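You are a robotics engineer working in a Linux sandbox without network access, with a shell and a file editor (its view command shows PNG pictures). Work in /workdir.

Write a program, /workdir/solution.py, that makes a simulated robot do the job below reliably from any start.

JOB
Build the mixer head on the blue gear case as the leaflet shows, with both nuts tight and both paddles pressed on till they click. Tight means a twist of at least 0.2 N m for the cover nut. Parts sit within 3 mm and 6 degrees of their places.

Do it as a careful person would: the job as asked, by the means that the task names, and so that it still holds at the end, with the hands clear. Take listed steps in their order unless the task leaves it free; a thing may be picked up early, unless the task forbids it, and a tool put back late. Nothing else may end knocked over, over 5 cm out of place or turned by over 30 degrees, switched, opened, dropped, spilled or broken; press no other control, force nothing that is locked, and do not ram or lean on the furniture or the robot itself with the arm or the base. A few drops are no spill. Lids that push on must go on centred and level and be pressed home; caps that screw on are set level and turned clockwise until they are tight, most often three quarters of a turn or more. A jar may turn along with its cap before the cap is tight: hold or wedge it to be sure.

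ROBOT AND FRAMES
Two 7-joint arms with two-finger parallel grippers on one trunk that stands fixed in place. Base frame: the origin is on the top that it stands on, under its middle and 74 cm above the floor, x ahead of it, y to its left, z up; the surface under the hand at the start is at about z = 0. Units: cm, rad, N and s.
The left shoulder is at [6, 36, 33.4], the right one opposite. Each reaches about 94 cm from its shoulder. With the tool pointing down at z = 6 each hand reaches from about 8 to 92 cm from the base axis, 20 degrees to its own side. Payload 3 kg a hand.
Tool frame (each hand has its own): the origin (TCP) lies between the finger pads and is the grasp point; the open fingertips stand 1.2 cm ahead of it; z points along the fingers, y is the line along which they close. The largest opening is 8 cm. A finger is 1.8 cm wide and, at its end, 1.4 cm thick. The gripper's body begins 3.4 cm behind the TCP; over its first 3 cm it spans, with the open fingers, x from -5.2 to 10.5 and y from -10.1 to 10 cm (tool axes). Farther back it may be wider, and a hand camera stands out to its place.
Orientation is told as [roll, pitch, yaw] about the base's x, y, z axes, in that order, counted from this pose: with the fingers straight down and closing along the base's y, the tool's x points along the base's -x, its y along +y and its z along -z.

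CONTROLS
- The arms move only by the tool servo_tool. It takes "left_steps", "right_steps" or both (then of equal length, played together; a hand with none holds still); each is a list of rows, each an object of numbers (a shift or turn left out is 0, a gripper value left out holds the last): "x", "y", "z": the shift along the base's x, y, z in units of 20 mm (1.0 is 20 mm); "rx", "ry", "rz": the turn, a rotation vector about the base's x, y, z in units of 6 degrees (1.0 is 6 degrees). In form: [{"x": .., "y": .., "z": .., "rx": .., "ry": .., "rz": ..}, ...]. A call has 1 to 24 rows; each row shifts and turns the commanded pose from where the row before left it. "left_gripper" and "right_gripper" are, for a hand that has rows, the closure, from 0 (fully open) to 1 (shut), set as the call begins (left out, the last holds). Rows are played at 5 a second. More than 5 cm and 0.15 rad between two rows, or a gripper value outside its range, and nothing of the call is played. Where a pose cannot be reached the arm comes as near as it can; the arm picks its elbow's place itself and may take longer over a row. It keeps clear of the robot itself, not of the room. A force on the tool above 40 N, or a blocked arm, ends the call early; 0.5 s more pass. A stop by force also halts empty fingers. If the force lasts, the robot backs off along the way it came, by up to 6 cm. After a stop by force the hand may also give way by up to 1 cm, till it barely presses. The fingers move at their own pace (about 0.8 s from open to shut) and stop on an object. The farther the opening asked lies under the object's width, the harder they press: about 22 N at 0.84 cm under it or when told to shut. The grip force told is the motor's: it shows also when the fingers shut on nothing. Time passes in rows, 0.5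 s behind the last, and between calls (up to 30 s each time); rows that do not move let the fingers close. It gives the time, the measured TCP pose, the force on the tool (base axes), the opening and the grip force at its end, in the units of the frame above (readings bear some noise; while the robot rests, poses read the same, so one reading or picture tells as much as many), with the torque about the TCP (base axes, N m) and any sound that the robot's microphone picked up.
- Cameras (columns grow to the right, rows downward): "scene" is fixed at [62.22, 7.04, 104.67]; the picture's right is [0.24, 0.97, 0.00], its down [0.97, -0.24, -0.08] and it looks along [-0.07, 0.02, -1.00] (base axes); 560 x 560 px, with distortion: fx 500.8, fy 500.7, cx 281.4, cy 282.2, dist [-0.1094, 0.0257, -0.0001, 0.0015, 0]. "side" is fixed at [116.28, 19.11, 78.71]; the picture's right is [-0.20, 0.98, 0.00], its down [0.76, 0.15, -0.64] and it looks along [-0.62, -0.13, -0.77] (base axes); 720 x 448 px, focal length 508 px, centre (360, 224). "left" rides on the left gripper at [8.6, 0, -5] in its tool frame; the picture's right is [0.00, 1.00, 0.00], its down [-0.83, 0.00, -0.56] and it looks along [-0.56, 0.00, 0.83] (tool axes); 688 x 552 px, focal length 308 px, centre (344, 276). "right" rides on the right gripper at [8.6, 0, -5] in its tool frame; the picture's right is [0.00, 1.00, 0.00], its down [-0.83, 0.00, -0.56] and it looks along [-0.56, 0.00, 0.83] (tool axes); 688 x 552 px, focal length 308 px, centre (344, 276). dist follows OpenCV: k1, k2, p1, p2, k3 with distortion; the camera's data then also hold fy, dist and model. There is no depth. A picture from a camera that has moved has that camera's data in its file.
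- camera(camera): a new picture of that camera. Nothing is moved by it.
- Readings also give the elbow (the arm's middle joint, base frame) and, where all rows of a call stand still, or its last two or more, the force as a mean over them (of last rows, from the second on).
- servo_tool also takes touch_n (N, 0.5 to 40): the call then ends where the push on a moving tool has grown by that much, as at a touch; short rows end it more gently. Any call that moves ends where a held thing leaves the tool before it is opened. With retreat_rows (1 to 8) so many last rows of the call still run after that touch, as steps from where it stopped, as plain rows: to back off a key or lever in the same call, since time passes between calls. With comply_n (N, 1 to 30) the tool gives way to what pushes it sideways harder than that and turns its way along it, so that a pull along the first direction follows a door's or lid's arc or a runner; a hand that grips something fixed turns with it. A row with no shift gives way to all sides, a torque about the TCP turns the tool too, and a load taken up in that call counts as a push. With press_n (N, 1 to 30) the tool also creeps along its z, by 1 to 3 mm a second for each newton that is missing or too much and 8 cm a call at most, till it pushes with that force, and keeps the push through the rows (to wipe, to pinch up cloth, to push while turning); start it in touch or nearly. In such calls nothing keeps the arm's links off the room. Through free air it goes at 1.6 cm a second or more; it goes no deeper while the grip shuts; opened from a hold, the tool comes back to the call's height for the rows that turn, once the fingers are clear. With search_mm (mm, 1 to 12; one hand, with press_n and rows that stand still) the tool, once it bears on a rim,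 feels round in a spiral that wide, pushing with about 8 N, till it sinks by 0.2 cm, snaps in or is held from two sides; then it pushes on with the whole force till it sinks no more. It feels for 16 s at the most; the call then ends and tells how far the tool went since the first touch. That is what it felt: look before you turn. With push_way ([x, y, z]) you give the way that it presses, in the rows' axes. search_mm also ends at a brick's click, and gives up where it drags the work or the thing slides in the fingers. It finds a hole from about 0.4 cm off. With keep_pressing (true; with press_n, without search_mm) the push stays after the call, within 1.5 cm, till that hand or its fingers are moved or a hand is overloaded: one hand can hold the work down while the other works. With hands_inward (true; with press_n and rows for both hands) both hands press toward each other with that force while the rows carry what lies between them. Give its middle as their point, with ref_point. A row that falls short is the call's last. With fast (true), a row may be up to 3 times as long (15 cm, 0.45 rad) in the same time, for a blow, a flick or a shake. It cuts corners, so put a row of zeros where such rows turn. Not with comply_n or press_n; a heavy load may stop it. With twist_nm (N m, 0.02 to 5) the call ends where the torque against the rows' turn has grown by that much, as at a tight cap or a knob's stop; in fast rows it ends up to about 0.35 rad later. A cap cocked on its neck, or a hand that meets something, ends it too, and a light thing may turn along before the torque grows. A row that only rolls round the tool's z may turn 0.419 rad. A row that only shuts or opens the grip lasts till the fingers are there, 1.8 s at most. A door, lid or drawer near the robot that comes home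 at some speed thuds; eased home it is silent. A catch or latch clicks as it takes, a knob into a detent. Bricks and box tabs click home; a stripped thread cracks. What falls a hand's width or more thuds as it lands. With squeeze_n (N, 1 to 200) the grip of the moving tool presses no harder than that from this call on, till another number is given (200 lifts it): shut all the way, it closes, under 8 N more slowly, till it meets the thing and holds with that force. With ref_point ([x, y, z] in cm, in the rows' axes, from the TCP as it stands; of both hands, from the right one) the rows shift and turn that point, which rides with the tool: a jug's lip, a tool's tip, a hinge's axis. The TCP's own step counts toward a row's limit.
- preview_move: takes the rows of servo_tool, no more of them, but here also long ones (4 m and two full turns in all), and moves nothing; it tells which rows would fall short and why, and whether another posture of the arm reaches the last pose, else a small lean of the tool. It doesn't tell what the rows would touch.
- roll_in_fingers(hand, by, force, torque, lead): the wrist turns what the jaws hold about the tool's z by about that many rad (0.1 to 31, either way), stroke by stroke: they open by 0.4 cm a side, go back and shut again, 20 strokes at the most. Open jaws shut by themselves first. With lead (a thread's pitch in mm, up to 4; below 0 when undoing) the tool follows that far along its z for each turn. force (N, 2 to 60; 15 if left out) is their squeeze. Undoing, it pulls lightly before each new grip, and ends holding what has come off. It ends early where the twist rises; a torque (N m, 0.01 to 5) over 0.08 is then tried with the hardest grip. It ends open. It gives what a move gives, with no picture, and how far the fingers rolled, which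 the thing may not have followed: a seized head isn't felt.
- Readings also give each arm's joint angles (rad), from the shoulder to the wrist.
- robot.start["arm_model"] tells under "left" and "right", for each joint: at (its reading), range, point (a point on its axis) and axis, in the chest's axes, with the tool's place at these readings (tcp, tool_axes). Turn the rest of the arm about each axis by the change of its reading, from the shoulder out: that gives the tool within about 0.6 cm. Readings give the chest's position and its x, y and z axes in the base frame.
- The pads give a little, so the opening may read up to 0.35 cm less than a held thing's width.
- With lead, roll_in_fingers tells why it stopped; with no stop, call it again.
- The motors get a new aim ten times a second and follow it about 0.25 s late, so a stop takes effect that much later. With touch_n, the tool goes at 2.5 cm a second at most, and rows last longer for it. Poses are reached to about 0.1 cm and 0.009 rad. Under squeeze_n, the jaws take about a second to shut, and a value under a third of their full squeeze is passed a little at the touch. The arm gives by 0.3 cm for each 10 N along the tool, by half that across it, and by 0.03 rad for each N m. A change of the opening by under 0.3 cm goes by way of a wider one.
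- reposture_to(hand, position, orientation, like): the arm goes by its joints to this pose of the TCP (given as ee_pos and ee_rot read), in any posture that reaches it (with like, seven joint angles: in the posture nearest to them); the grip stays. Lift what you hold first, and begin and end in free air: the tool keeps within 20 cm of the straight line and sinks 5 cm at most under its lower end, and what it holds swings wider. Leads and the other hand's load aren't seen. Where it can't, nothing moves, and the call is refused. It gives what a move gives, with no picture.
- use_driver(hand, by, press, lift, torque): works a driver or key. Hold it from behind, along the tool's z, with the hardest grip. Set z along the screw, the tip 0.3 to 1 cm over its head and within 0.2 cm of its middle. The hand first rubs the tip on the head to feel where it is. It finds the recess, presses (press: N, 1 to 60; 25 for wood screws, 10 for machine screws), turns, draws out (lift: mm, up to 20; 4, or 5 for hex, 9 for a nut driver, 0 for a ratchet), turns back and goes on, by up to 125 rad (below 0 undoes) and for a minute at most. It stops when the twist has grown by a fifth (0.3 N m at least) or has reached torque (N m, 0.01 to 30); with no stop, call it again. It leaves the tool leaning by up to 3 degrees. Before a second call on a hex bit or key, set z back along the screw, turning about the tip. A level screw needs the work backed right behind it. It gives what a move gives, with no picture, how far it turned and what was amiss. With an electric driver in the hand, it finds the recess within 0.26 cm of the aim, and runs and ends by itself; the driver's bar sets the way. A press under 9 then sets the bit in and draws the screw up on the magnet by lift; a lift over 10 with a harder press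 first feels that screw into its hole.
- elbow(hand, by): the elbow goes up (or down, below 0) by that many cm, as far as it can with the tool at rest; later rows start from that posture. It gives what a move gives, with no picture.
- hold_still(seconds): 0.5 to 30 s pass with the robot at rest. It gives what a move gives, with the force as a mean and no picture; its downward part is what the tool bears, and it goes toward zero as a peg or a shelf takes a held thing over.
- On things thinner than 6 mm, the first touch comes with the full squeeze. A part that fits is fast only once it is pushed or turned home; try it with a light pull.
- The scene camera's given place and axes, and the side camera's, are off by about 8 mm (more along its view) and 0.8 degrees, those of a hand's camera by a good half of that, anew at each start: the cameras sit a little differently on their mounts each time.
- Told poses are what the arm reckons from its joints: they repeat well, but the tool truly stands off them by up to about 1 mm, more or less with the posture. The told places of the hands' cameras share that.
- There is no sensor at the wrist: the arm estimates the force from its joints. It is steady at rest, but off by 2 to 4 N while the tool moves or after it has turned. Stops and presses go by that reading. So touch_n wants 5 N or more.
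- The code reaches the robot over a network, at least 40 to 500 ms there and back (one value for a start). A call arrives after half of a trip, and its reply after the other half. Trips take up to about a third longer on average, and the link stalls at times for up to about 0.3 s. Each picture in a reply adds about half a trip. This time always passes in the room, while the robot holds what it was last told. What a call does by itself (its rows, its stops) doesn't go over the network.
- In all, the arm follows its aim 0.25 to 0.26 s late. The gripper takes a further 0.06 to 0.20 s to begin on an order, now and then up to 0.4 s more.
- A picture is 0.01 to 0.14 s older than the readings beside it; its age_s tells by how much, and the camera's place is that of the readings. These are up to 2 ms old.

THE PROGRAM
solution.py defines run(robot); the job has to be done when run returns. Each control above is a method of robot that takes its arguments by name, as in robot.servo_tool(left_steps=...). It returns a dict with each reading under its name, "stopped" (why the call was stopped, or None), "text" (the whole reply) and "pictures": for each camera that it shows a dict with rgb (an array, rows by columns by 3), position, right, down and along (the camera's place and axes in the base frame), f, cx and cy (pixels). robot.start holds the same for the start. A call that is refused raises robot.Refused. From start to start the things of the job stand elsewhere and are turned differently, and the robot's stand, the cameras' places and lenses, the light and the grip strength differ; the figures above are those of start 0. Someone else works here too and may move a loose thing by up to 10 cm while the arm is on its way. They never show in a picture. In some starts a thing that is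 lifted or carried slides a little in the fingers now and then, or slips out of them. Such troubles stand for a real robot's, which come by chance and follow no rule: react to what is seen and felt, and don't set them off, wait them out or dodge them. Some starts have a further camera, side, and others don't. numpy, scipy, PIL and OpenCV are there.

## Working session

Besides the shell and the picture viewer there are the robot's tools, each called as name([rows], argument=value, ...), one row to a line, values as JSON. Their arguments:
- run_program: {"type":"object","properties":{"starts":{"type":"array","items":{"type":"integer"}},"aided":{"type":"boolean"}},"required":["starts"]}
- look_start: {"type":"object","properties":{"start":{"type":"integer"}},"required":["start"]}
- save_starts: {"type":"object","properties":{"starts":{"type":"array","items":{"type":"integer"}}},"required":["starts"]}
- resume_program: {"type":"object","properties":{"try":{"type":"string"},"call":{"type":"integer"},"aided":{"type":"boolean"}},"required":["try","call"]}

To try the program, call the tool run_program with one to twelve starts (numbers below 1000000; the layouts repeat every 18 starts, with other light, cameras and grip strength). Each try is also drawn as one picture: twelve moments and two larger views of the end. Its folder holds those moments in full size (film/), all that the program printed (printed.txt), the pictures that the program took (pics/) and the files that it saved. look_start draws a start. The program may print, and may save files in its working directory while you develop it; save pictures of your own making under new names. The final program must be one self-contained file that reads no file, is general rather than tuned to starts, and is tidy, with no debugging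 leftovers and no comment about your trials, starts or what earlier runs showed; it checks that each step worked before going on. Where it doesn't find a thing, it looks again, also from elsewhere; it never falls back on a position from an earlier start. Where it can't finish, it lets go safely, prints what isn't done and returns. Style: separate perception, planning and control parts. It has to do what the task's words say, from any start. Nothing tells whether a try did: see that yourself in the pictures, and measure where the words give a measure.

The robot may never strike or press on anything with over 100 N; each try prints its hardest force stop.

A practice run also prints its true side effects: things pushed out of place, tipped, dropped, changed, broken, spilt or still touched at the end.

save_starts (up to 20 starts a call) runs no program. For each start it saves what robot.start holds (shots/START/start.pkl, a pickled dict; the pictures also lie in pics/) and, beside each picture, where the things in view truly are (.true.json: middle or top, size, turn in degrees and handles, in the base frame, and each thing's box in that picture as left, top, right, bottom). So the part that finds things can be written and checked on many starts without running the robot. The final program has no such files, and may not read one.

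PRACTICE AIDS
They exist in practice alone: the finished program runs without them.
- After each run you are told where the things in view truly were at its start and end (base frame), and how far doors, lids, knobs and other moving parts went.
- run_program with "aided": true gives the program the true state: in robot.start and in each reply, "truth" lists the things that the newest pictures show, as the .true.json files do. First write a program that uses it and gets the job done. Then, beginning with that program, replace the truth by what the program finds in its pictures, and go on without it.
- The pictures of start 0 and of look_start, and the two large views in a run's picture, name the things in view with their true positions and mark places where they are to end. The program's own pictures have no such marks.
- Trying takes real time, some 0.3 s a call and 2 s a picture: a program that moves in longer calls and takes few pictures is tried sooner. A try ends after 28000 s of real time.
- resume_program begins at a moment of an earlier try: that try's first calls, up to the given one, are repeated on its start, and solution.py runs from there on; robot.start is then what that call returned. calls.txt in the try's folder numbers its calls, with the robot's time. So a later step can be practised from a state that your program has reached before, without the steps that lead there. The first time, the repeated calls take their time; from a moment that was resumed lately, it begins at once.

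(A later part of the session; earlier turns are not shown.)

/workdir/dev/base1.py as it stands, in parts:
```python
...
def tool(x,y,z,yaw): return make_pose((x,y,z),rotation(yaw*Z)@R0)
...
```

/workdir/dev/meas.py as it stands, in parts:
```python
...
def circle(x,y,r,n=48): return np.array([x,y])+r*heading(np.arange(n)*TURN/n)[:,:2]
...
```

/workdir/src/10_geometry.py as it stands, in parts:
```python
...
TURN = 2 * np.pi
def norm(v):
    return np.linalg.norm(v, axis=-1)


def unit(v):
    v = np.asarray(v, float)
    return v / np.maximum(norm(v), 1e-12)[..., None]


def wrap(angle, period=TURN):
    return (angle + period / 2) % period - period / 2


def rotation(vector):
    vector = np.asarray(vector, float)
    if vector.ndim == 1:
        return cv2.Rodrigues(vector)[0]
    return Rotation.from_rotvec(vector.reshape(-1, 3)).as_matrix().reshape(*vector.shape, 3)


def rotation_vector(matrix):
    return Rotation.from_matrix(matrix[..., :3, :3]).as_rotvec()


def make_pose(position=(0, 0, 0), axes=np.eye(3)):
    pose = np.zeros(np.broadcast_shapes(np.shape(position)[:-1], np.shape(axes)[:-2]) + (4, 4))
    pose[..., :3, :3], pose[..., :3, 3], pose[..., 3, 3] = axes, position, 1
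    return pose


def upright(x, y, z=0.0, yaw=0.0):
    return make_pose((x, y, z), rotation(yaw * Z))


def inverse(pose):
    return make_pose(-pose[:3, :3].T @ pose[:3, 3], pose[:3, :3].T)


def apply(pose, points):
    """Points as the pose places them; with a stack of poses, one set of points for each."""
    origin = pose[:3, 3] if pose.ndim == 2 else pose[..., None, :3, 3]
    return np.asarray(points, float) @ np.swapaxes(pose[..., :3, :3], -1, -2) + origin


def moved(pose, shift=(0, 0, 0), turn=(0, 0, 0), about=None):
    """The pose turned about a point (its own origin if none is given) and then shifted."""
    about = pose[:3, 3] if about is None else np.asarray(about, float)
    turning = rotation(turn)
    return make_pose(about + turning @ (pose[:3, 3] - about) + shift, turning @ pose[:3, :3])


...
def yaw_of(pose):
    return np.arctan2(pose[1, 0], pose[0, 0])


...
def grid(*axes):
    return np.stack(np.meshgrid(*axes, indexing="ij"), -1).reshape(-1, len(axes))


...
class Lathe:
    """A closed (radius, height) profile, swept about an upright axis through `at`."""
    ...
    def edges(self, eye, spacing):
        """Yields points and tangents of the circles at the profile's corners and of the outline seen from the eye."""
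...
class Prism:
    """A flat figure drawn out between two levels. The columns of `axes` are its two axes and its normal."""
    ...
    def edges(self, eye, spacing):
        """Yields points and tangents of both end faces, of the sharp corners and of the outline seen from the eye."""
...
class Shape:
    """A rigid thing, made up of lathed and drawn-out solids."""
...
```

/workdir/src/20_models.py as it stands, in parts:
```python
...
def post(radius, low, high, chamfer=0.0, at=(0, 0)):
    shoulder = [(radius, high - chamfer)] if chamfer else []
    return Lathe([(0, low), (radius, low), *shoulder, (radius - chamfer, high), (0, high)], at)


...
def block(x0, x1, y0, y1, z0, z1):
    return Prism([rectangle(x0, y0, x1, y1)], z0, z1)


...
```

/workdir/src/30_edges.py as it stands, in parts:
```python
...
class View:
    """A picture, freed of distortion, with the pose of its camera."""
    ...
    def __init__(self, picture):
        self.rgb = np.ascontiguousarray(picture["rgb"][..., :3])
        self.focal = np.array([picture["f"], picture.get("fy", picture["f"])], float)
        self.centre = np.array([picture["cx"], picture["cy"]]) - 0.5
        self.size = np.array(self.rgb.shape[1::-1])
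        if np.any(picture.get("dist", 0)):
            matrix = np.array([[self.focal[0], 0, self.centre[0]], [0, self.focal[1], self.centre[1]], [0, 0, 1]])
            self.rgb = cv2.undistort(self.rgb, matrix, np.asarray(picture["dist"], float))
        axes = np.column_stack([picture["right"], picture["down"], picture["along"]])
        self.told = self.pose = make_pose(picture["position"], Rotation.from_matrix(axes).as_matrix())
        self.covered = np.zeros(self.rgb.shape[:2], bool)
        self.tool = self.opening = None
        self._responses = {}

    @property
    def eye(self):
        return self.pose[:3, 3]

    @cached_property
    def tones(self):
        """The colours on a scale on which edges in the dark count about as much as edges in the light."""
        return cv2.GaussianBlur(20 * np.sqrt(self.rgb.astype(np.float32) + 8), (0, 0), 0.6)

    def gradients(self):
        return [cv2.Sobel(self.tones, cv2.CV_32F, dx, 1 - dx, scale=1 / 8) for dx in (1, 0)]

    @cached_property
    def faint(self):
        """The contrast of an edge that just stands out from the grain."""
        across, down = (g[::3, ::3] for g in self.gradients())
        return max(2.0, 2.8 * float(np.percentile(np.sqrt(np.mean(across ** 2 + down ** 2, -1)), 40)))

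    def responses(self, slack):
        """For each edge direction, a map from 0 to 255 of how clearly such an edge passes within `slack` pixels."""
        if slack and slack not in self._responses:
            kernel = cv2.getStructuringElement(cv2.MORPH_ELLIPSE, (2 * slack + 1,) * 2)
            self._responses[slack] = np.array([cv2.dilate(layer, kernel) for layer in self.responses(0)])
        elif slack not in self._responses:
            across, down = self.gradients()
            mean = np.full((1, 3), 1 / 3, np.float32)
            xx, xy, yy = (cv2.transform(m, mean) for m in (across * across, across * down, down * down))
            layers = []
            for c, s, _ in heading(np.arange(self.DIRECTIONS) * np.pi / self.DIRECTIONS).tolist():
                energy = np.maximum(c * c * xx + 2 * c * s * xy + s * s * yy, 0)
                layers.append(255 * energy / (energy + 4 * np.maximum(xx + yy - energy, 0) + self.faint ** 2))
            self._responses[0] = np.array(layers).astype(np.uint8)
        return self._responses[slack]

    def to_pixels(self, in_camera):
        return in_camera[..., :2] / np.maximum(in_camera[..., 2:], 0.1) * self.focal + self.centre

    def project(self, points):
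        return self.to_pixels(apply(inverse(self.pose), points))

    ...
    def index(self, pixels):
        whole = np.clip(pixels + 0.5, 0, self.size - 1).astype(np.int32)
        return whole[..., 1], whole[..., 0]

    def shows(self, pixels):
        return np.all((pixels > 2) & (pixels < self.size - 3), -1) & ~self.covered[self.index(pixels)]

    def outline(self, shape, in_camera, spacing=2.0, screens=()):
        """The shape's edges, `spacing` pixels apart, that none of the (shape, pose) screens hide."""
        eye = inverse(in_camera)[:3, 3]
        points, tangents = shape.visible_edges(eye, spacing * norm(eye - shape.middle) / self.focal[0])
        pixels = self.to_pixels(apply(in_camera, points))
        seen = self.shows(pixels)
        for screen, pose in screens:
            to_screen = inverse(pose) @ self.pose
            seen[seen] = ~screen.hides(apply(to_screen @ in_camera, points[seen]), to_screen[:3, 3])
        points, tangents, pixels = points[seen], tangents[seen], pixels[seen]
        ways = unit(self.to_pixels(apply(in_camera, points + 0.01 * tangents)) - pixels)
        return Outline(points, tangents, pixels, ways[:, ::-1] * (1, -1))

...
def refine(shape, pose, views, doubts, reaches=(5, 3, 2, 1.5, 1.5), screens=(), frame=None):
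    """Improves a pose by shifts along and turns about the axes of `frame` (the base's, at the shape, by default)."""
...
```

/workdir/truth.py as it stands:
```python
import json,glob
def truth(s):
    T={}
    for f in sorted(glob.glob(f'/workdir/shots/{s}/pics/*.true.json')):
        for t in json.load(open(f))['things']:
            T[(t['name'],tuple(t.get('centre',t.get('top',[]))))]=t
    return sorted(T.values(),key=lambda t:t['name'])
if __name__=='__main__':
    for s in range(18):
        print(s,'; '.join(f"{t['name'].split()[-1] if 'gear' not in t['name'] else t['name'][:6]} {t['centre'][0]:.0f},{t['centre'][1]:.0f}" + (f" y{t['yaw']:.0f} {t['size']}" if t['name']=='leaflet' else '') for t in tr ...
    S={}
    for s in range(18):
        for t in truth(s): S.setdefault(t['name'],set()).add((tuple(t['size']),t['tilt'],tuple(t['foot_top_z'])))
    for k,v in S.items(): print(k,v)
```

View /workdir/v/a.png

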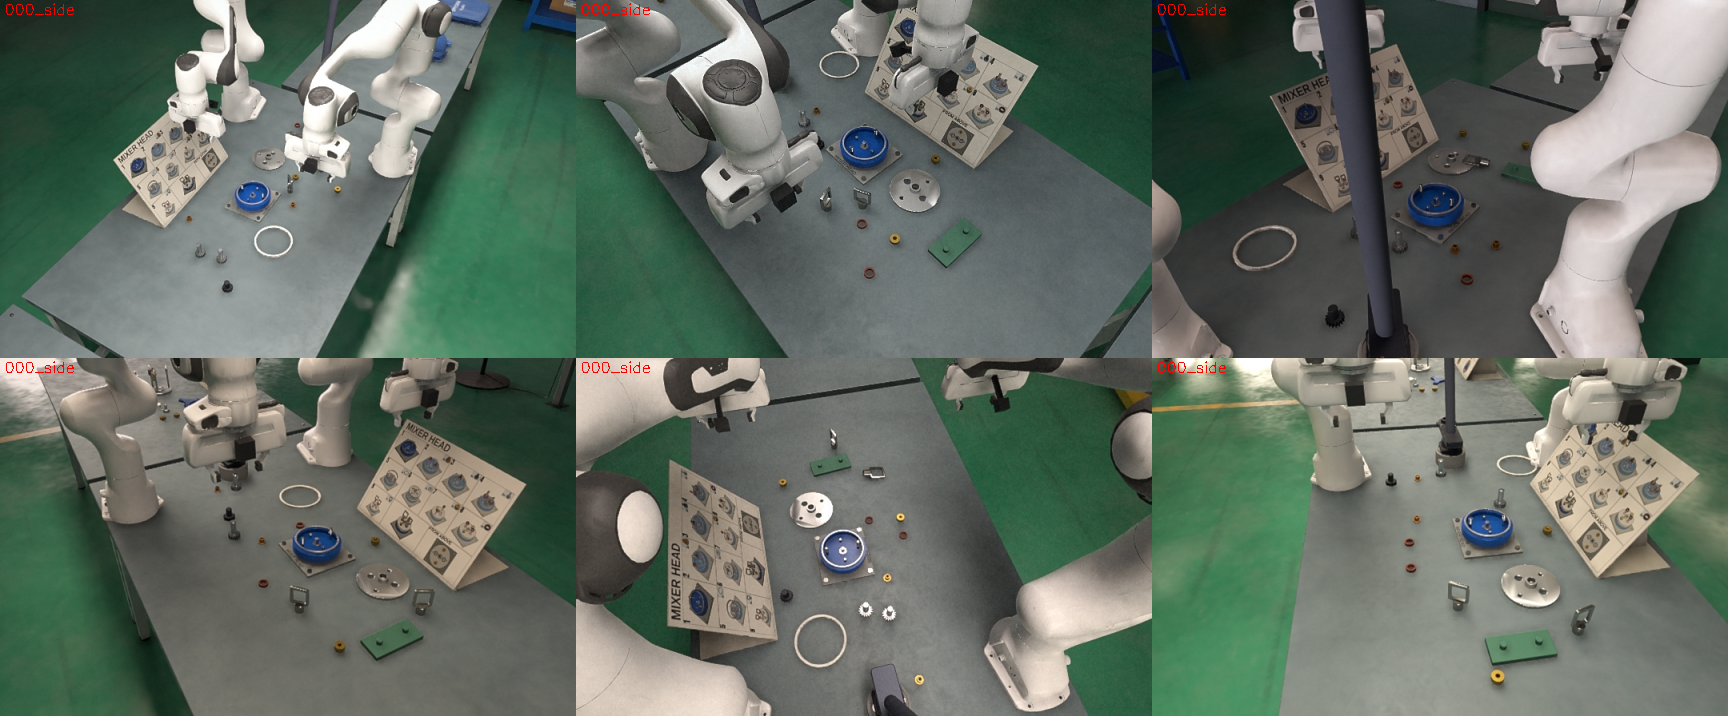

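```bash
cd /workdir && cat >> src/20_models.py <<'E'
LEAFLET = Shape(Prism([[(-9.65, 0), (9.5, 26.5), (9.65, 26.35), (-9.35, 0)]], -21, 21, np.column_stack([Y, Z, X])))
LEAFLET_ROOM = Shape(Prism([[(-9.65, 0), (9.65, 26.6), (9.65, 0)]], -21, 21, np.column_stack([Y, Z, X])))

TRUNK = Shape(post(5.0, 0, 5.5), post(3.6, 5.5, 8.3), block(-12, 7, -3, 3, 8.3, 10.6), post(2.2, 10.6, 90, at=(-1, 0)))
ARM_STAND = Shape(Lathe([(0, 0), (9.5, 0), (8, 14), (6.5, 20), (12, 25), (12, 38), (0, 41)]),
                  Prism([[(0, 0), (15.3, 0), (15.3, 3), (11, 11), (0, 15)]], -7.5, 7.5, np.column_stack([X, Z, Y])))
FINGER_TIP = 1.2
FINGER_HALF_WIDTH = 0.9
FULL_OPENING = 8.0


def balls(radius, xs, ys, zs):
    return grid(xs, ys, zs, [radius])


def finger_balls(opening):
    """Balls (x, y, z, radius in the tool frame) that fill both fingers."""
    finger = np.vstack([balls(0.35, (-0.6, 0, 0.6), (0.35, 1.1), (0.85, 0.3, -0.3, -0.9)),
                        balls(0.6, (-0.4, 0.4), (0.6, 1.4), (-1.5,)), balls(0.7, (-0.4, 0.4), (0.7, 1.9), (-2.2, -3))])
    finger[:, 1] += opening / 2
    return np.vstack([finger, finger * (1, -1, 1, 1)])


HAND_BALLS = np.vstack([
    balls(1.3, (-1.1, 0, 1.1), np.linspace(-9, 9, 15), (-4.6,)), balls(2.9, (0,), np.linspace(-7.5, 7.5, 7), (-8,)),
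    balls(1.3, (-4.1,), (-0.6, 0.6), (-5.9, -7.6)), balls(2.3, (9.2,), (0,), (-6.7,)), balls(1.3, (4, 6.3), (0,), (-8.7,)),
    balls(3.0, (0,), (6,), (-13.5,)), balls(4.7, (0,), (0,), (-14, -17.5, -21, -25))])
E
cat > src/50_chain.py <<'E'


# ======================================================================================================================
# Planning
# ======================================================================================================================

TOOL_DOWN = np.diag([-1.0, 1.0, -1.0])


def tool_pose(place):
    """The tool's pose at a place (x, y, z, lean about x, lean about y, yaw)."""
    place = np.asarray(place, float)
    return make_pose(place[..., :3], rotation(place[..., 3:] * (1, 1, 0)) @ rotation(place[..., 3:] * Z) @ TOOL_DOWN)


class Chain:
    """The kinematics of one arm. Every method takes a stack of postures or poses."""

    def __init__(self, model, chest):
        self.rest, self.limits = np.array(model["at"]), np.array(model["range"]).T
        self.points = apply(chest, model["point"])
        self.axes = unit(model["axis"]) @ chest[:3, :3].T
        self.tool = chest @ make_pose(model["tcp"], Rotation.from_matrix(np.array(model["tool_axes"]).T).as_matrix())
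        self.crosses = np.array([np.cross(np.eye(3), axis) for axis in self.axes])
        self.shoulder = self.points[0]
        self.side = np.sign(self.shoulder[1])
        to_middle = (self.limits[:, 6].mean() - self.rest[6]) * np.sign(self.axes[6, 2])
        self.middle_yaw = yaw_of(self.tool[:3, :3] @ TOOL_DOWN) - self.bearing(self.tool[:3, 3]) + to_middle
        self.links, self.balls = self.fill_links()

    def fill_links(self):
        """Balls that fill the upper arm, elbow, forearm and wrist at rest, and the joint that carries each."""
        shoulder, _, top, elbow, wrist, _, _ = self.points
        back = self.axes[4] * np.sign(self.axes[4] @ (elbow - wrist))
        inward = -self.side * self.axes[5]
        filling = [(2, shoulder + t * unit(top - shoulder), 6.5) for t in (22, 28)]
        filling += [(2, elbow + t * self.axes[3], 6.5) for t in (-6, 0, 6)]
        filling += [(4, wrist + t * back + s * inward, radius) for t, s, radius in (
            (34, 0, 6.2), (28, 0, 6.2), (22, 1, 6), (16, 6, 4.5), (11, 8.5, 4), (6, 8.5, 4.6),
            (0, 8, 5.5), (0, 4, 5.5), (0, -0.5, 5.5))]
        return np.array([f[0] for f in filling]), np.array([[*f[1], f[2]] for f in filling])

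    def bearing(self, points):
        return np.arctan2(points[..., 1] - self.shoulder[1], points[..., 0] - self.shoulder[0])

    def place_of(self, poses):
        """Undoes tool_pose, with the yaw counted as the last joint has to turn."""
        axes = poses[..., :3, :3] @ TOOL_DOWN
        lean = unit(np.cross(Z, axes[..., 2])) * np.arccos(np.clip(axes[..., 2:, 2], -1, 1))
        level = rotation(-lean) @ axes
        middle = self.bearing(poses[..., :3, 3]) + self.middle_yaw
        lean[..., 2] = middle + wrap(np.arctan2(level[..., 1, 0], level[..., 0, 0]) - middle)
        return np.concatenate([poses[..., :3, 3], lean], -1)

    def motions(self, postures):
        """How each link has moved from rest."""
        angles = (postures - self.rest)[..., None, None]
        turns = np.eye(3) + np.sin(angles) * self.crosses + (1 - np.cos(angles)) * (self.crosses @ self.crosses)
        motions = make_pose(self.points - (turns @ self.points[..., None])[..., 0], turns)
        for joint in range(1, 7):
            motions[..., joint, :, :] = motions[..., joint - 1, :, :] @ motions[..., joint, :, :]
        return motions

    def link_centres(self, postures):
        motions = self.motions(postures)[..., self.links, :3, :]
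        return (motions[..., :3] @ self.balls[:, :3, None])[..., 0] + motions[..., 3]

    def step(self, postures, goals):
        """The postures that bring the tool nearer to the goals with the least change, and how far off it was."""
        motions = self.motions(postures)
        tools = motions[:, -1] @ self.tool
        axes = (motions[..., :3, :3] @ self.axes[..., None])[..., 0]
        points = (motions[..., :3, :3] @ self.points[..., None])[..., 0] + motions[..., :3, 3]
        slopes = np.concatenate([np.cross(axes, tools[:, None, :3, 3] - points), 30 * axes], -1)
        errors = np.hstack([goals[:, :3, 3] - tools[:, :3, 3],
                            30 * rotation_vector(goals[:, :3, :3] @ tools[:, :3, :3].transpose(0, 2, 1))])
        change = (slopes @ np.linalg.solve(slopes.transpose(0, 2, 1) @ slopes + np.eye(6), errors[..., None]))[..., 0]
        return np.clip(postures + change, self.limits[0] + 0.03, self.limits[1] - 0.03), norm(errors)

    def follow(self, postures, paths):
        """The postures along each path of tool poses, and whether the arm keeps to it."""
        postures = np.broadcast_to(postures, (len(paths), 7))
        passed, kept = [], np.ones(len(paths), bool)
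        for goals in paths.transpose(1, 0, 2, 3):
            for _ in range(4):
                postures, off = self.step(postures, goals)
            kept &= off < 0.1
            passed.append(postures)
        return np.stack(passed, 1), kept
E
cat > dev/lib.py <<'E'
import sys,glob,pickle,time,os; sys.path.insert(0,'/workdir')
_src=''.join(open(f).read() for f in sorted(glob.glob('/workdir/src/*.py')))
open('/tmp/all_src.py','w').write(_src)
exec(compile(_src,'/tmp/all_src.py','exec'))
from truth import truth
np.set_printoptions(suppress=True,precision=2,linewidth=200)
def start(i): return pickle.load(open(f'/workdir/shots/{i}/start.pkl','rb'))
def tiles(ims,cols):
    ims=list(ims)
    h=max(i.shape[0] for i in ims); w=max(i.shape[1] for i in ims)
    ims=[cv2.copyMakeBorder(i,0,h-i.shape[0],0,w-i.shape[1],cv2.BORDER_CONSTANT) for i in ims]
    while len(ims)%cols: ims.append(ims[0]*0)
    return np.vstack([np.hstack(ims[i:i+cols]) for i in range(0,len(ims),cols)])
def draw(v,items,s=4,pad=12,screens=(),rot=True,full=False):
    os_=[v.outline(sh,inverse(v.pose)@T,2.5,screens) for sh,T in items]
    px=np.vstack([o.pixels for o in os_]+[np.zeros((0,2))])
    if not len(px) and not full: return np.zeros((8,8,3),np.uint8)
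    if full: lo=np.zeros(2,int); hi=v.size
    else: lo=np.maximum(px.min(0).astype(int)-pad,0); hi=np.minimum(px.max(0).astype(int)+pad,v.size)
    im=v.rgb[lo[1]:hi[1],lo[0]:hi[0],::-1]
    im=(255*(im/255.)**.7).astype(np.uint8)
    if s>20: s=s/max(im.shape)
    im=cv2.resize(im,None,fx=s,fy=s,interpolation=cv2.INTER_CUBIC if s>1 else cv2.INTER_AREA)
    for p in px:
        q=((p-lo+.5)*s-.5).round().astype(int); im[q[1]:q[1]+1+(s>2),q[0]:q[0]+1+(s>2)]=(0,0,255)
    return im[::-1,::-1].copy() if rot else im
E
cat > dev/t1.py <<'E'
exec(open('/workdir/dev/lib.py').read())
ims=[]
for i,c in ((1,'scene'),(3,'scene'),(15,'scene'),(1,'side'),(11,'side'),(2,'side')):
    s=start(i); v=View(s['pictures'][c])
    L=[t for t in truth(i) if t['name']=='leaflet'][0]
    im=draw(v,[(LEAFLET,upright(*L['centre'][:2],0,np.radians(L['yaw']))),(TRUNK,np.eye(4)),(ARM_STAND,upright(6,36,0,-TURN/4)),(ARM_STAND,upright(6,-36,0,TURN/4))],1,rot=False,full=True)
    for h in('left','right'):
        ch=Chain(s['arm_model'][h],make_pose(s['chest position']))
        q=np.array(s[h+'_joint angles'])
        T=ch.motions(q)[-1]@ch.tool
        B=np.vstack([HAND_BALLS,finger_balls(8)])
        P=np.vstack([ch.link_centres(q),apply(T,B[:,:3])]); R=np.r_[ch.balls[:,3],B[:,3]]
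        for p,r in zip(P,R):
            d=apply(inverse(v.pose),p)[2]
            if d>5: cv2.circle(im,tuple(map(int,v.project(p))),int(r*v.focal[0]/d),(255,100,0),1)
        print(h,ch.middle_yaw,ch.place_of(T))
    ims.append(im[:,:620])
cv2.imwrite('/workdir/v/a.png',tiles(ims,3))
E
python3 dev/t1.py
```

```text
left -0.773097693448903 [54.69 25.06 32.3  -0.   -0.    0.  ]
right 0.7785106403371569 [ 53.51 -18.9   28.73   0.    -0.    -0.  ]
left -0.8019157672564966 [59.8   5.04 30.54 -0.   -0.    0.  ]
right 0.7827226649310974 [ 46.88 -48.12  28.83  -0.    -0.    -0.  ]
left -0.7785880686126863 [55.11 20.09 33.6   0.    0.   -0.  ]
right 0.7234915005136467 [ 44.4  -26.57  35.58   0.     0.     0.  ]
left -0.773097693448903 [54.69 25.06 32.3  -0.   -0.    0.  ]
right 0.7785106403371569 [ 53.51 -18.9   28.73   0.    -0.    -0.  ]
left -0.7725276993435514 [52.99 28.12 34.41  0.   -0.    0.  ]
right 0.7855341743149133 [ 60.3  -23.05  36.79   0.    -0.     0.  ]
left -0.7970253558183007 [55.55  6.79 28.99  0.    0.    0.  ]
right 0.779405370022818 [ 54.33 -30.98  26.85   0.     0.    -0.  ]
```

View /workdir/v/a.png

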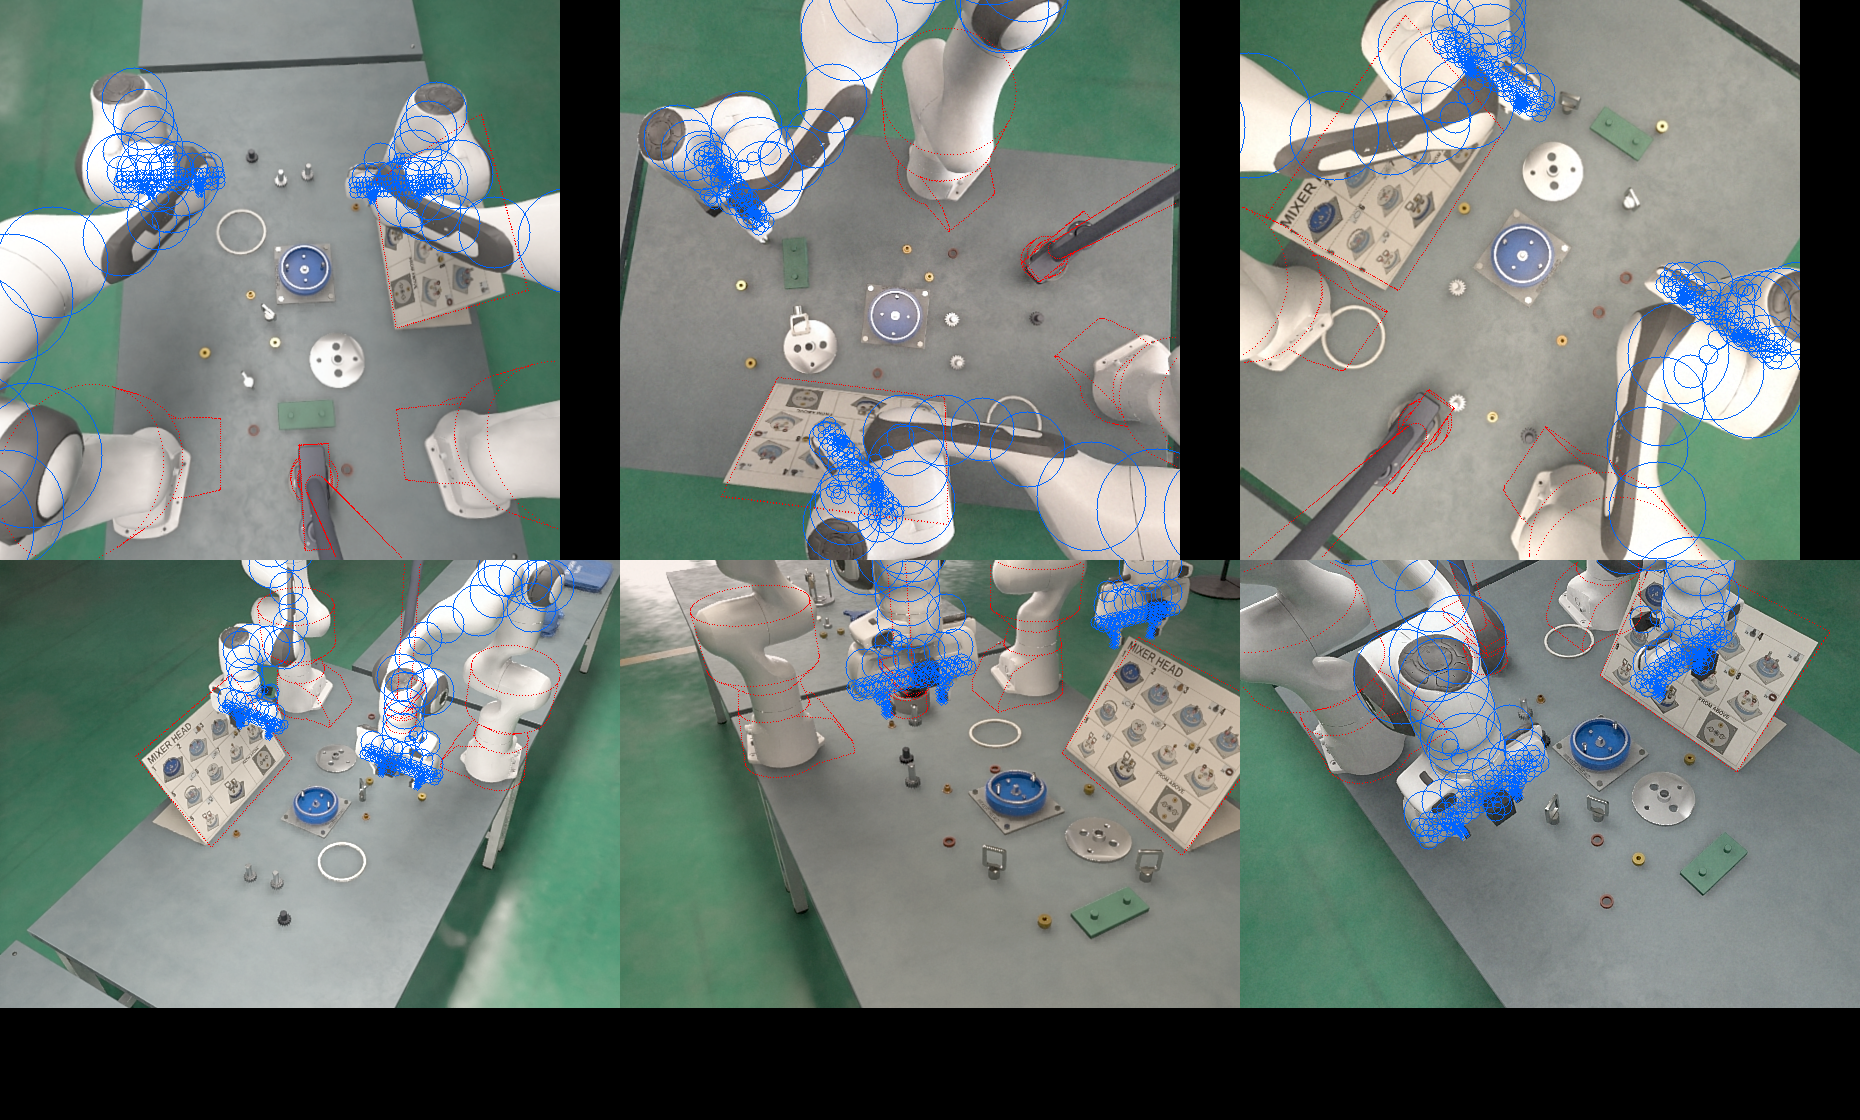

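```bash
cd /workdir && cat > dev/t2.py <<'E'
exec(open('/workdir/dev/lib.py').read())
ims=[]
for i,c in ((1,'scene'),(3,'scene'),(11,'scene'),(6,'scene'),(14,'side'),(0,'scene')):
    s=start(i); v=View(s['pictures'][c])
    G=grid(np.arange(25,-15,-.125),np.arange(48,-48,-.125),[0.5]); px=v.project(G).reshape(320,768,2).astype(np.float32)
    im=cv2.remap(v.rgb[...,::-1].copy(),px,None,cv2.INTER_CUBIC)
    for y in range(-45,46,5): im[::4,(48-y)*8]=(0,0,255) if y%10==0 else (255,0,0)
    for x in range(-10,25,5): im[(25-x)*8,::4]=(0,0,255) if x%10==0 else (255,0,0)
    ims.append(im)
cv2.imwrite('/workdir/v/a.png',tiles(ims,2))
# leaflet top edge
ys=np.arange(4,11,.5); zs=np.arange(23,29,.5); S=np.zeros((len(ys),len(zs)))
for i in range(18):
    s=start(i); L=[t for t in truth(i) if t['name']=='leaflet'][0]; T=upright(*L['centre'][:2],0,np.radians(L['yaw']))
    for c in ('scene','side'):
        v=View(s['pictures'][c]); R=v.responses(3)
        for a,y in enumerate(ys):
            for b,z in enumerate(zs):
                px=v.project(apply(T,grid(np.linspace(-20,20,40),[y],[z]))); w=unit(px[-1]-px[0]); k=int(round(np.arctan2(-w[0],w[1])/np.pi*8))%8
                S[a,b]+=(R[k][v.index(px)]*v.shows(px)/255).mean()**3
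print(zs); [print(y,r) for y,r in zip(ys,S)]
E
python3 dev/t2.py
```

```text
[23.  23.5 24.  24.5 25.  25.5 26.  26.5 27.  27.5 28.  28.5]
4.0 [ 8.91  9.46 11.29 10.8  10.06  8.63  7.18  8.    8.86 10.33 11.72 11.2 ]
4.5 [ 9.08 10.07 10.78 10.85  9.02  7.4   7.58  8.93 10.37 12.14 11.3   9.41]
5.0 [ 9.66 11.07 10.89  9.42  8.56  7.66  9.    9.59 11.61 11.33 10.4   7.12]
5.5 [10.66 10.76 10.11  9.11  8.12  7.81  8.97 11.13 11.74 10.36  7.88  4.74]
6.0 [11.11 10.92  8.96  8.61  7.54  8.59 10.5  10.89 10.11  9.22  6.02  3.82]
6.5 [10.48  8.79  8.66  7.19  7.93  9.15 10.15 10.54 10.1   6.86  4.44  3.16]
7.0 [ 8.88  8.26  7.99  7.26  8.17  9.91 10.73 10.21  7.54  5.07  3.36  2.93]
7.5 [ 8.36  7.6   7.1   7.42  9.95  9.96 10.23  8.02  5.67  4.19  2.75  2.24]
8.0 [ 7.76  7.62  7.23  9.37  9.19 10.04  8.2   6.02  5.11  2.84  2.16  2.18]
8.5 [7.88 7.4  8.7  9.06 9.1  8.06 6.55 5.7  3.97 2.19 2.18 2.02]
9.0 [7.88 8.5  8.51 8.25 7.71 6.82 5.99 4.95 2.53 2.12 1.85 1.62]
9.5 [7.93 8.28 8.13 6.99 6.96 6.42 5.76 3.57 2.13 1.7  1.56 1.57]
10.0 [8.14 7.33 6.33 7.09 6.82 5.92 4.6  2.55 1.56 1.42 1.48 1.42]
10.5 [7.18 6.35 6.35 6.83 6.18 5.23 3.1  1.47 1.35 1.43 1.39 1.36]
```

View /workdir/v/a.png

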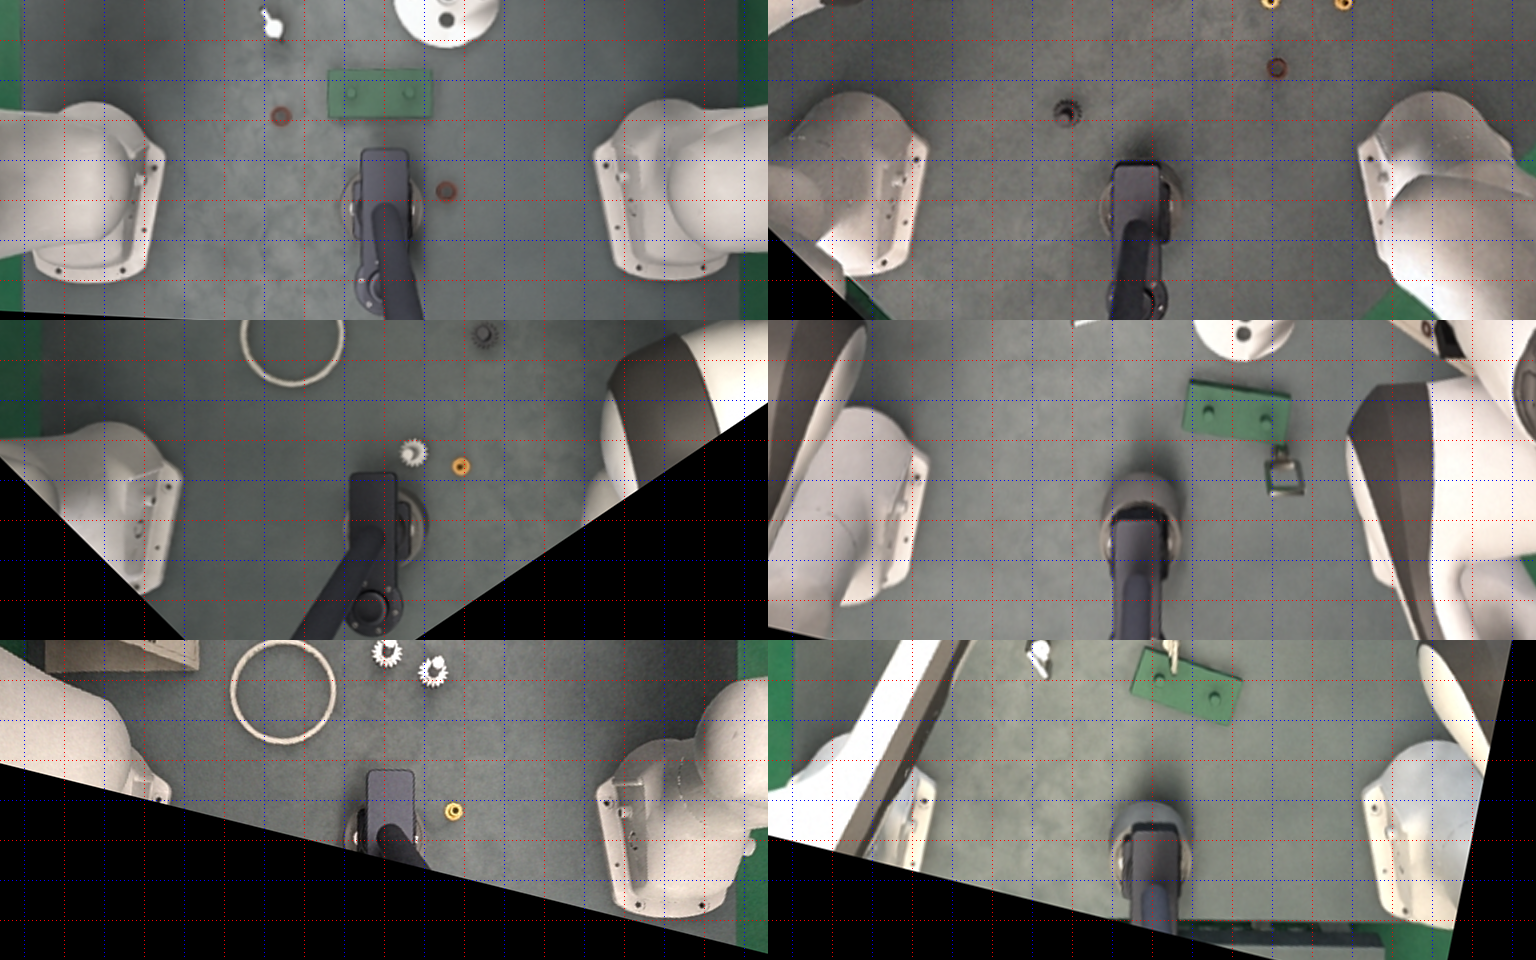

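```bash
cd /workdir && python3 - <<'E'
p='src/20_models.py'; s=open(p).read()
a=s.index('LEAFLET = '); b=s.index('FINGER_TIP')
s=s[:a]+'''BOARD = Shape(Prism([[(-9.65, 0), (5.75, 26.5), (5.9, 26.4), (-9.45, 0)]], -21, 21, np.column_stack([Y, Z, X])))
LEAFLET = Shape(Prism([[(-9.65, 0), (5.8, 26.6), (9.65, 0)]], -21, 21, np.column_stack([Y, Z, X])))

TRUNK = Shape(post(5.1, 0, 5.5), post(3.7, 5.5, 8.3), block(-13, 7, -3, 3, 8.3, 10.6), post(2.0, 10.6, 70, at=(-1, 0)))
ARM_STAND = Shape(Lathe([(0, 0), (7.6, 0), (6.2, 14), (6.2, 20), (11, 26), (11, 38), (0, 41)]),
                  Prism([[(4, 6.5), (0, 9.5), (-15.5, 7), (-15.5, -7), (0, -9.5), (4, -6.5)]], 0, 2),
                  block(-13, 0, -6.8, 6.8, 0, 14))
'''+s[b:]
s+='''

def fingers(opening):
    """Both fingers as a shape in the tool frame."""
    side = np.array([(0, 1.15), (1.5, 1.15), (1.6, -0.8), (2.7, -2.2), (2.7, -4.5), (0, -4.5)]) + (opening / 2, 0)
    return Shape(*[Prism([side * (sign, 1)], -0.95, 0.95, np.column_stack([Y, Z, X])) for sign in (1, -1)])


@dataclass(eq=False)
class Thing:
    """A shape at a pose. The arms keep `berth` more distance from it than from other things."""
    shape: Shape
    pose: np.ndarray
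    berth: float = 0.0

    @property
    def middle(self):
        return apply(self.pose, self.shape.middle)

    def distance(self, points):
        return self.shape.distance(apply(inverse(self.pose), points))

    def hides(self, points, eye):
        rays, offset = unit(points - eye), self.middle - eye
        hidden = offset @ offset - (rays @ offset) ** 2 < self.shape.span ** 2
        if hidden.any():
            to_shape = inverse(self.pose)
            hidden[hidden] = self.shape.hides(apply(to_shape, points[hidden]), apply(to_shape, eye))
        return hidden
'''
open(p,'w').write(s)
p='src/30_edges.py'; s=open(p).read()
s=s.replace('''        self.tool = self.opening = None
''','''        self.screens = []
''')
s=s.replace('''        """The shape's edges, `spacing` pixels apart, that none of the (shape, pose) screens hide."""''','''        """The shape's edges, `spacing` pixels apart, as far as the screening things leave them in sight."""''')
s=s.replace('''        seen = self.shows(pixels)
        for screen, pose in screens:
            to_screen = inverse(pose) @ self.pose
            seen[seen] = ~screen.hides(apply(to_screen @ in_camera, points[seen]), to_screen[:3, 3])
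''','''        seen = self.sees(apply(self.pose @ in_camera, points), screens)
''')
s=s.replace('''    def outline(self''','''    def sees(self, points, screens=()):
        seen = self.shows(self.project(points))
        for screen in (*self.screens, *screens):
            seen[seen] = ~screen.hides(points[seen], self.eye)
        return seen

    def outline(self''')
open(p,'w').write(s)
E
cat > src/35_search.py <<'E'


def search(shape, poses, shifts, views, slack, screens=()):
    """Scores each pose at each shift by how well its edges meet the pictures', give or take `slack` cm."""
    hits, counts = np.zeros((2, len(poses), len(shifts)))
    for view in views:
        to_camera = inverse(view.pose)
        scale = view.focal[0] / norm(view.eye - apply(poses[0], shape.middle))
        responses = view.responses(int(np.clip(slack * scale + 0.5, 0, 5)))
        for i, pose in enumerate(poses):
            outline = view.outline(shape, to_camera @ pose, max(2.5, shape.span * scale / 10), screens)
            pixels = view.to_pixels(apply(to_camera @ pose, outline.points) + (shifts @ view.pose[:3, :3])[:, None])
            shown = view.shows(pixels)
            hits[i] += np.sum(responses[(view.direction(outline.normals), *view.index(pixels))] * shown, 1) / 255
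            counts[i] += shown.sum(1)
    return hits / (counts + 10)


def best_match(shape, poses, radius, step, views, screens=()):
    """The best of the poses when each may shift level by up to `radius`, and its score."""
    line = np.arange(-round(radius / step), round(radius / step) + 1) * step
    shifts = grid(line, line, [0])
    shifts = shifts[norm(shifts) <= radius + step / 2]
    scores = search(shape, poses, shifts, views, step / 2, screens)
    pose, shift = np.unravel_index(scores.argmax(), scores.shape)
    return moved(poses[pose], shifts[shift]), scores.max()


def find_blue(view):
    """Where the picture shows a blue patch as large as the case, or None."""
    xs, ys = np.arange(10, 95, 0.5), np.arange(-60, 60, 0.5)
    points = grid(xs, ys, [3.5])
    pixels = view.project(points)
    blue = np.clip((view.hues[view.index(pixels)] @ (-0.5, 1) - 0.1) / 0.15, 0, 1) * view.shows(pixels)
    kernel = cv2.getStructuringElement(cv2.MORPH_ELLIPSE, (27, 27)).astype(float)
    filling = cv2.filter2D(blue.reshape(len(xs), len(ys)), -1, kernel / kernel.sum())
    return points[filling.argmax()] * (1, 1, 0) if filling.max() > 0.4 else None


def find_leaflet(view, case):
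    """The pose of the printed board that faces the case, or None."""
    def on_board(across, up):
        return grid(across, up, [0]) @ np.array([[21, 0, 0], [0, 15.4, 26.5], [0, 0, 0]]) - 9.65 * Y

    wide, high = np.linspace(-0.95, 0.95, 16), np.linspace(0.03, 0.97, 12)
    rims = [on_board(wide, [0]), on_board(wide, [1]), on_board([-1], high), on_board([1], high)]
    face = on_board(wide[1::2], high[1::2])
    paper = cv2.dilate(((view.hues @ (1, -1) > 0.12) & (view.lightness > 0)).astype(np.uint8), np.ones((7, 7), np.uint8))
    printed = cv2.dilate(view.busy, np.ones((13, 13), np.uint8))
    responses = view.responses(4)
    best, found = 0.4, None
    for yaw in np.arange(0, TURN, 0.04):
        axes = rotation(yaw * Z)
        places = case + grid(np.arange(-30, 30, 1.2), np.arange(18, 50, 1.2), [0]) @ axes.T
        tallies = []
        for points in (*rims, face):
            pixels = view.project(places[:, None] + points @ axes.T)
            shown, index = view.shows(pixels), view.index(pixels)
            direction = view.direction((pixels[:, -1:] - pixels[:, :1])[..., ::-1] * (1, -1))
            marks = paper[index] * printed[index] if points is face else (responses[(direction, *index)] / 255) ** 2
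            tallies.append(np.mean(np.where(shown, marks, 0.4), 1))
        scores = np.sqrt(np.mean(tallies[:4], 0) * tallies[4])
        if scores.max() > best:
            best, found = scores.max(), make_pose(places[scores.argmax()], axes)
    return None if found is None else refine(BOARD, found, [view], [1, 1, 0, 0, 0, 0.05], (7, 5, 3))
E
python3 - <<'E'
p='/workdir/src/30_edges.py'; s=open(p).read()
s=s.replace('''    def gradients(self):''','''    @cached_property
    def against_table(self):
        """The logarithms of the colours, counted from those of the table."""
        logs = np.log(cv2.GaussianBlur(self.rgb.astype(np.float32), (0, 0), 0.8) + 6)
        pixels = self.project(grid(np.arange(5, 90, 1.5), np.arange(-25, 25, 1.5), [0]))
        samples = logs[self.index(pixels[self.shows(pixels)])]
        samples = samples[np.ptp(samples, axis=1) < 0.3]
        return logs - np.median(samples if len(samples) > 20 else logs.reshape(-1, 3), 0)

    @cached_property
    def hues(self):
        """How much red and blue outweigh green."""
        return self.against_table[..., ::2] - self.against_table[..., 1:2]

    @cached_property
    def lightness(self):
        return self.against_table.mean(-1)

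    @cached_property
    def busy(self):
        """From 0 where the picture is plain to 1 on clear edges."""
        return np.clip(self.responses(0).max(0).astype(np.float32) / 100 - 1.3, 0, 1)

    def gradients(self):''')
s=s.replace('''    def to_pixels(self''','''    def direction(self, normals):
        return np.round(np.arctan2(normals[..., 1], normals[..., 0]) / np.pi * self.DIRECTIONS).astype(int) % self.DIRECTIONS

    def to_pixels(self''')
open(p,'w').write(s)
E
cat > dev/t3.py <<'E'
exec(open('/workdir/dev/lib.py').read())
for i in range(18):
    s=start(i); v=View(s['pictures']['scene']); t0=time.time()
    m=np.zeros(v.covered.shape,np.uint8)
    for h in('left','right'):
        ch=Chain(s['arm_model'][h],make_pose(s['chest position'])); q=np.array(s[h+'_joint angles']); T=ch.motions(q)[-1]@ch.tool
        B=HAND_BALLS; P=np.vstack([ch.link_centres(q),apply(T,B[:,:3])]); R=np.r_[ch.balls[:,3],B[:,3]]+1
        for p,r in zip(P,R):
            d=apply(inverse(v.pose),p)[2]
            if d>5: cv2.circle(m,tuple(map(int,v.project(p))),int(r*v.focal[0]/d),1,-1)
    v.covered=m>0
    L=[t for t in truth(i) if t['name']=='leaflet'][0]
    c=find_blue(v); l=find_leaflet(v,c)
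    print(i,c,None if l is None else (l[:2,3]-L['centre'][:2],np.degrees(wrap(yaw_of(l)-np.radians(L['yaw']))).round(1)),round(time.time()-t0,1))
E
python3 dev/t3.py
```

```text
0 [59.  -2.5  0. ] (array([-0.61, -0.49]), np.float64(-0.1)) 1.7
1 [48.  -1.5  0. ] (array([-0.22,  0.59]), np.float64(0.4)) 1.8
2 [39.5  1.   0. ] (array([-0.88, -1.31]), np.float64(-0.4)) 1.8
3 [ 38.5 -12.    0. ] (array([1.09, 0.74]), np.float64(0.3)) 1.8
4 [61.5 -3.5  0. ] (array([ 2.34, -1.48]), np.float64(-0.1)) 1.8
5 [45.5  1.   0. ] (array([ 0.43, -0.67]), np.float64(-0.8)) 1.7
6 [50. -1.  0.] (array([0.51, 1.45]), np.float64(0.5)) 1.7
7 [50.  2.  0.] (array([-0.16,  0.36]), np.float64(0.5)) 1.7
8 [39.5  5.   0. ] (array([-2.34,  3.89]), np.float64(-1.0)) 1.7
9 [50.5  3.5  0. ] (array([-0.29,  1.59]), np.float64(-0.2)) 1.7
10 [50.5  2.5  0. ] (array([-1.43,  0.61]), np.float64(0.5)) 1.8
11 [49.  1.  0.] (array([-1.14, -1.16]), np.float64(-0.4)) 1.7
12 [53.  2.  0.] (array([ 1.77, -0.75]), np.float64(-0.2)) 1.7
13 [41.   4.5  0. ] (array([0.4 , 3.38]), np.float64(-0.3)) 1.7
14 [42.5  1.   0. ] (array([ 1.59, -1.19]), np.float64(-0.2)) 1.7
15 [39.5  4.   0. ] (array([-1.52,  2.07]), np.float64(0.0)) 1.7
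16 [56.5  3.   0. ] (array([0.7 , 0.96]), np.float64(-1.1)) 1.7
17 [57.5 -2.5  0. ] (array([-1.96, -0.93]), np.float64(0.5)) 1.8
```

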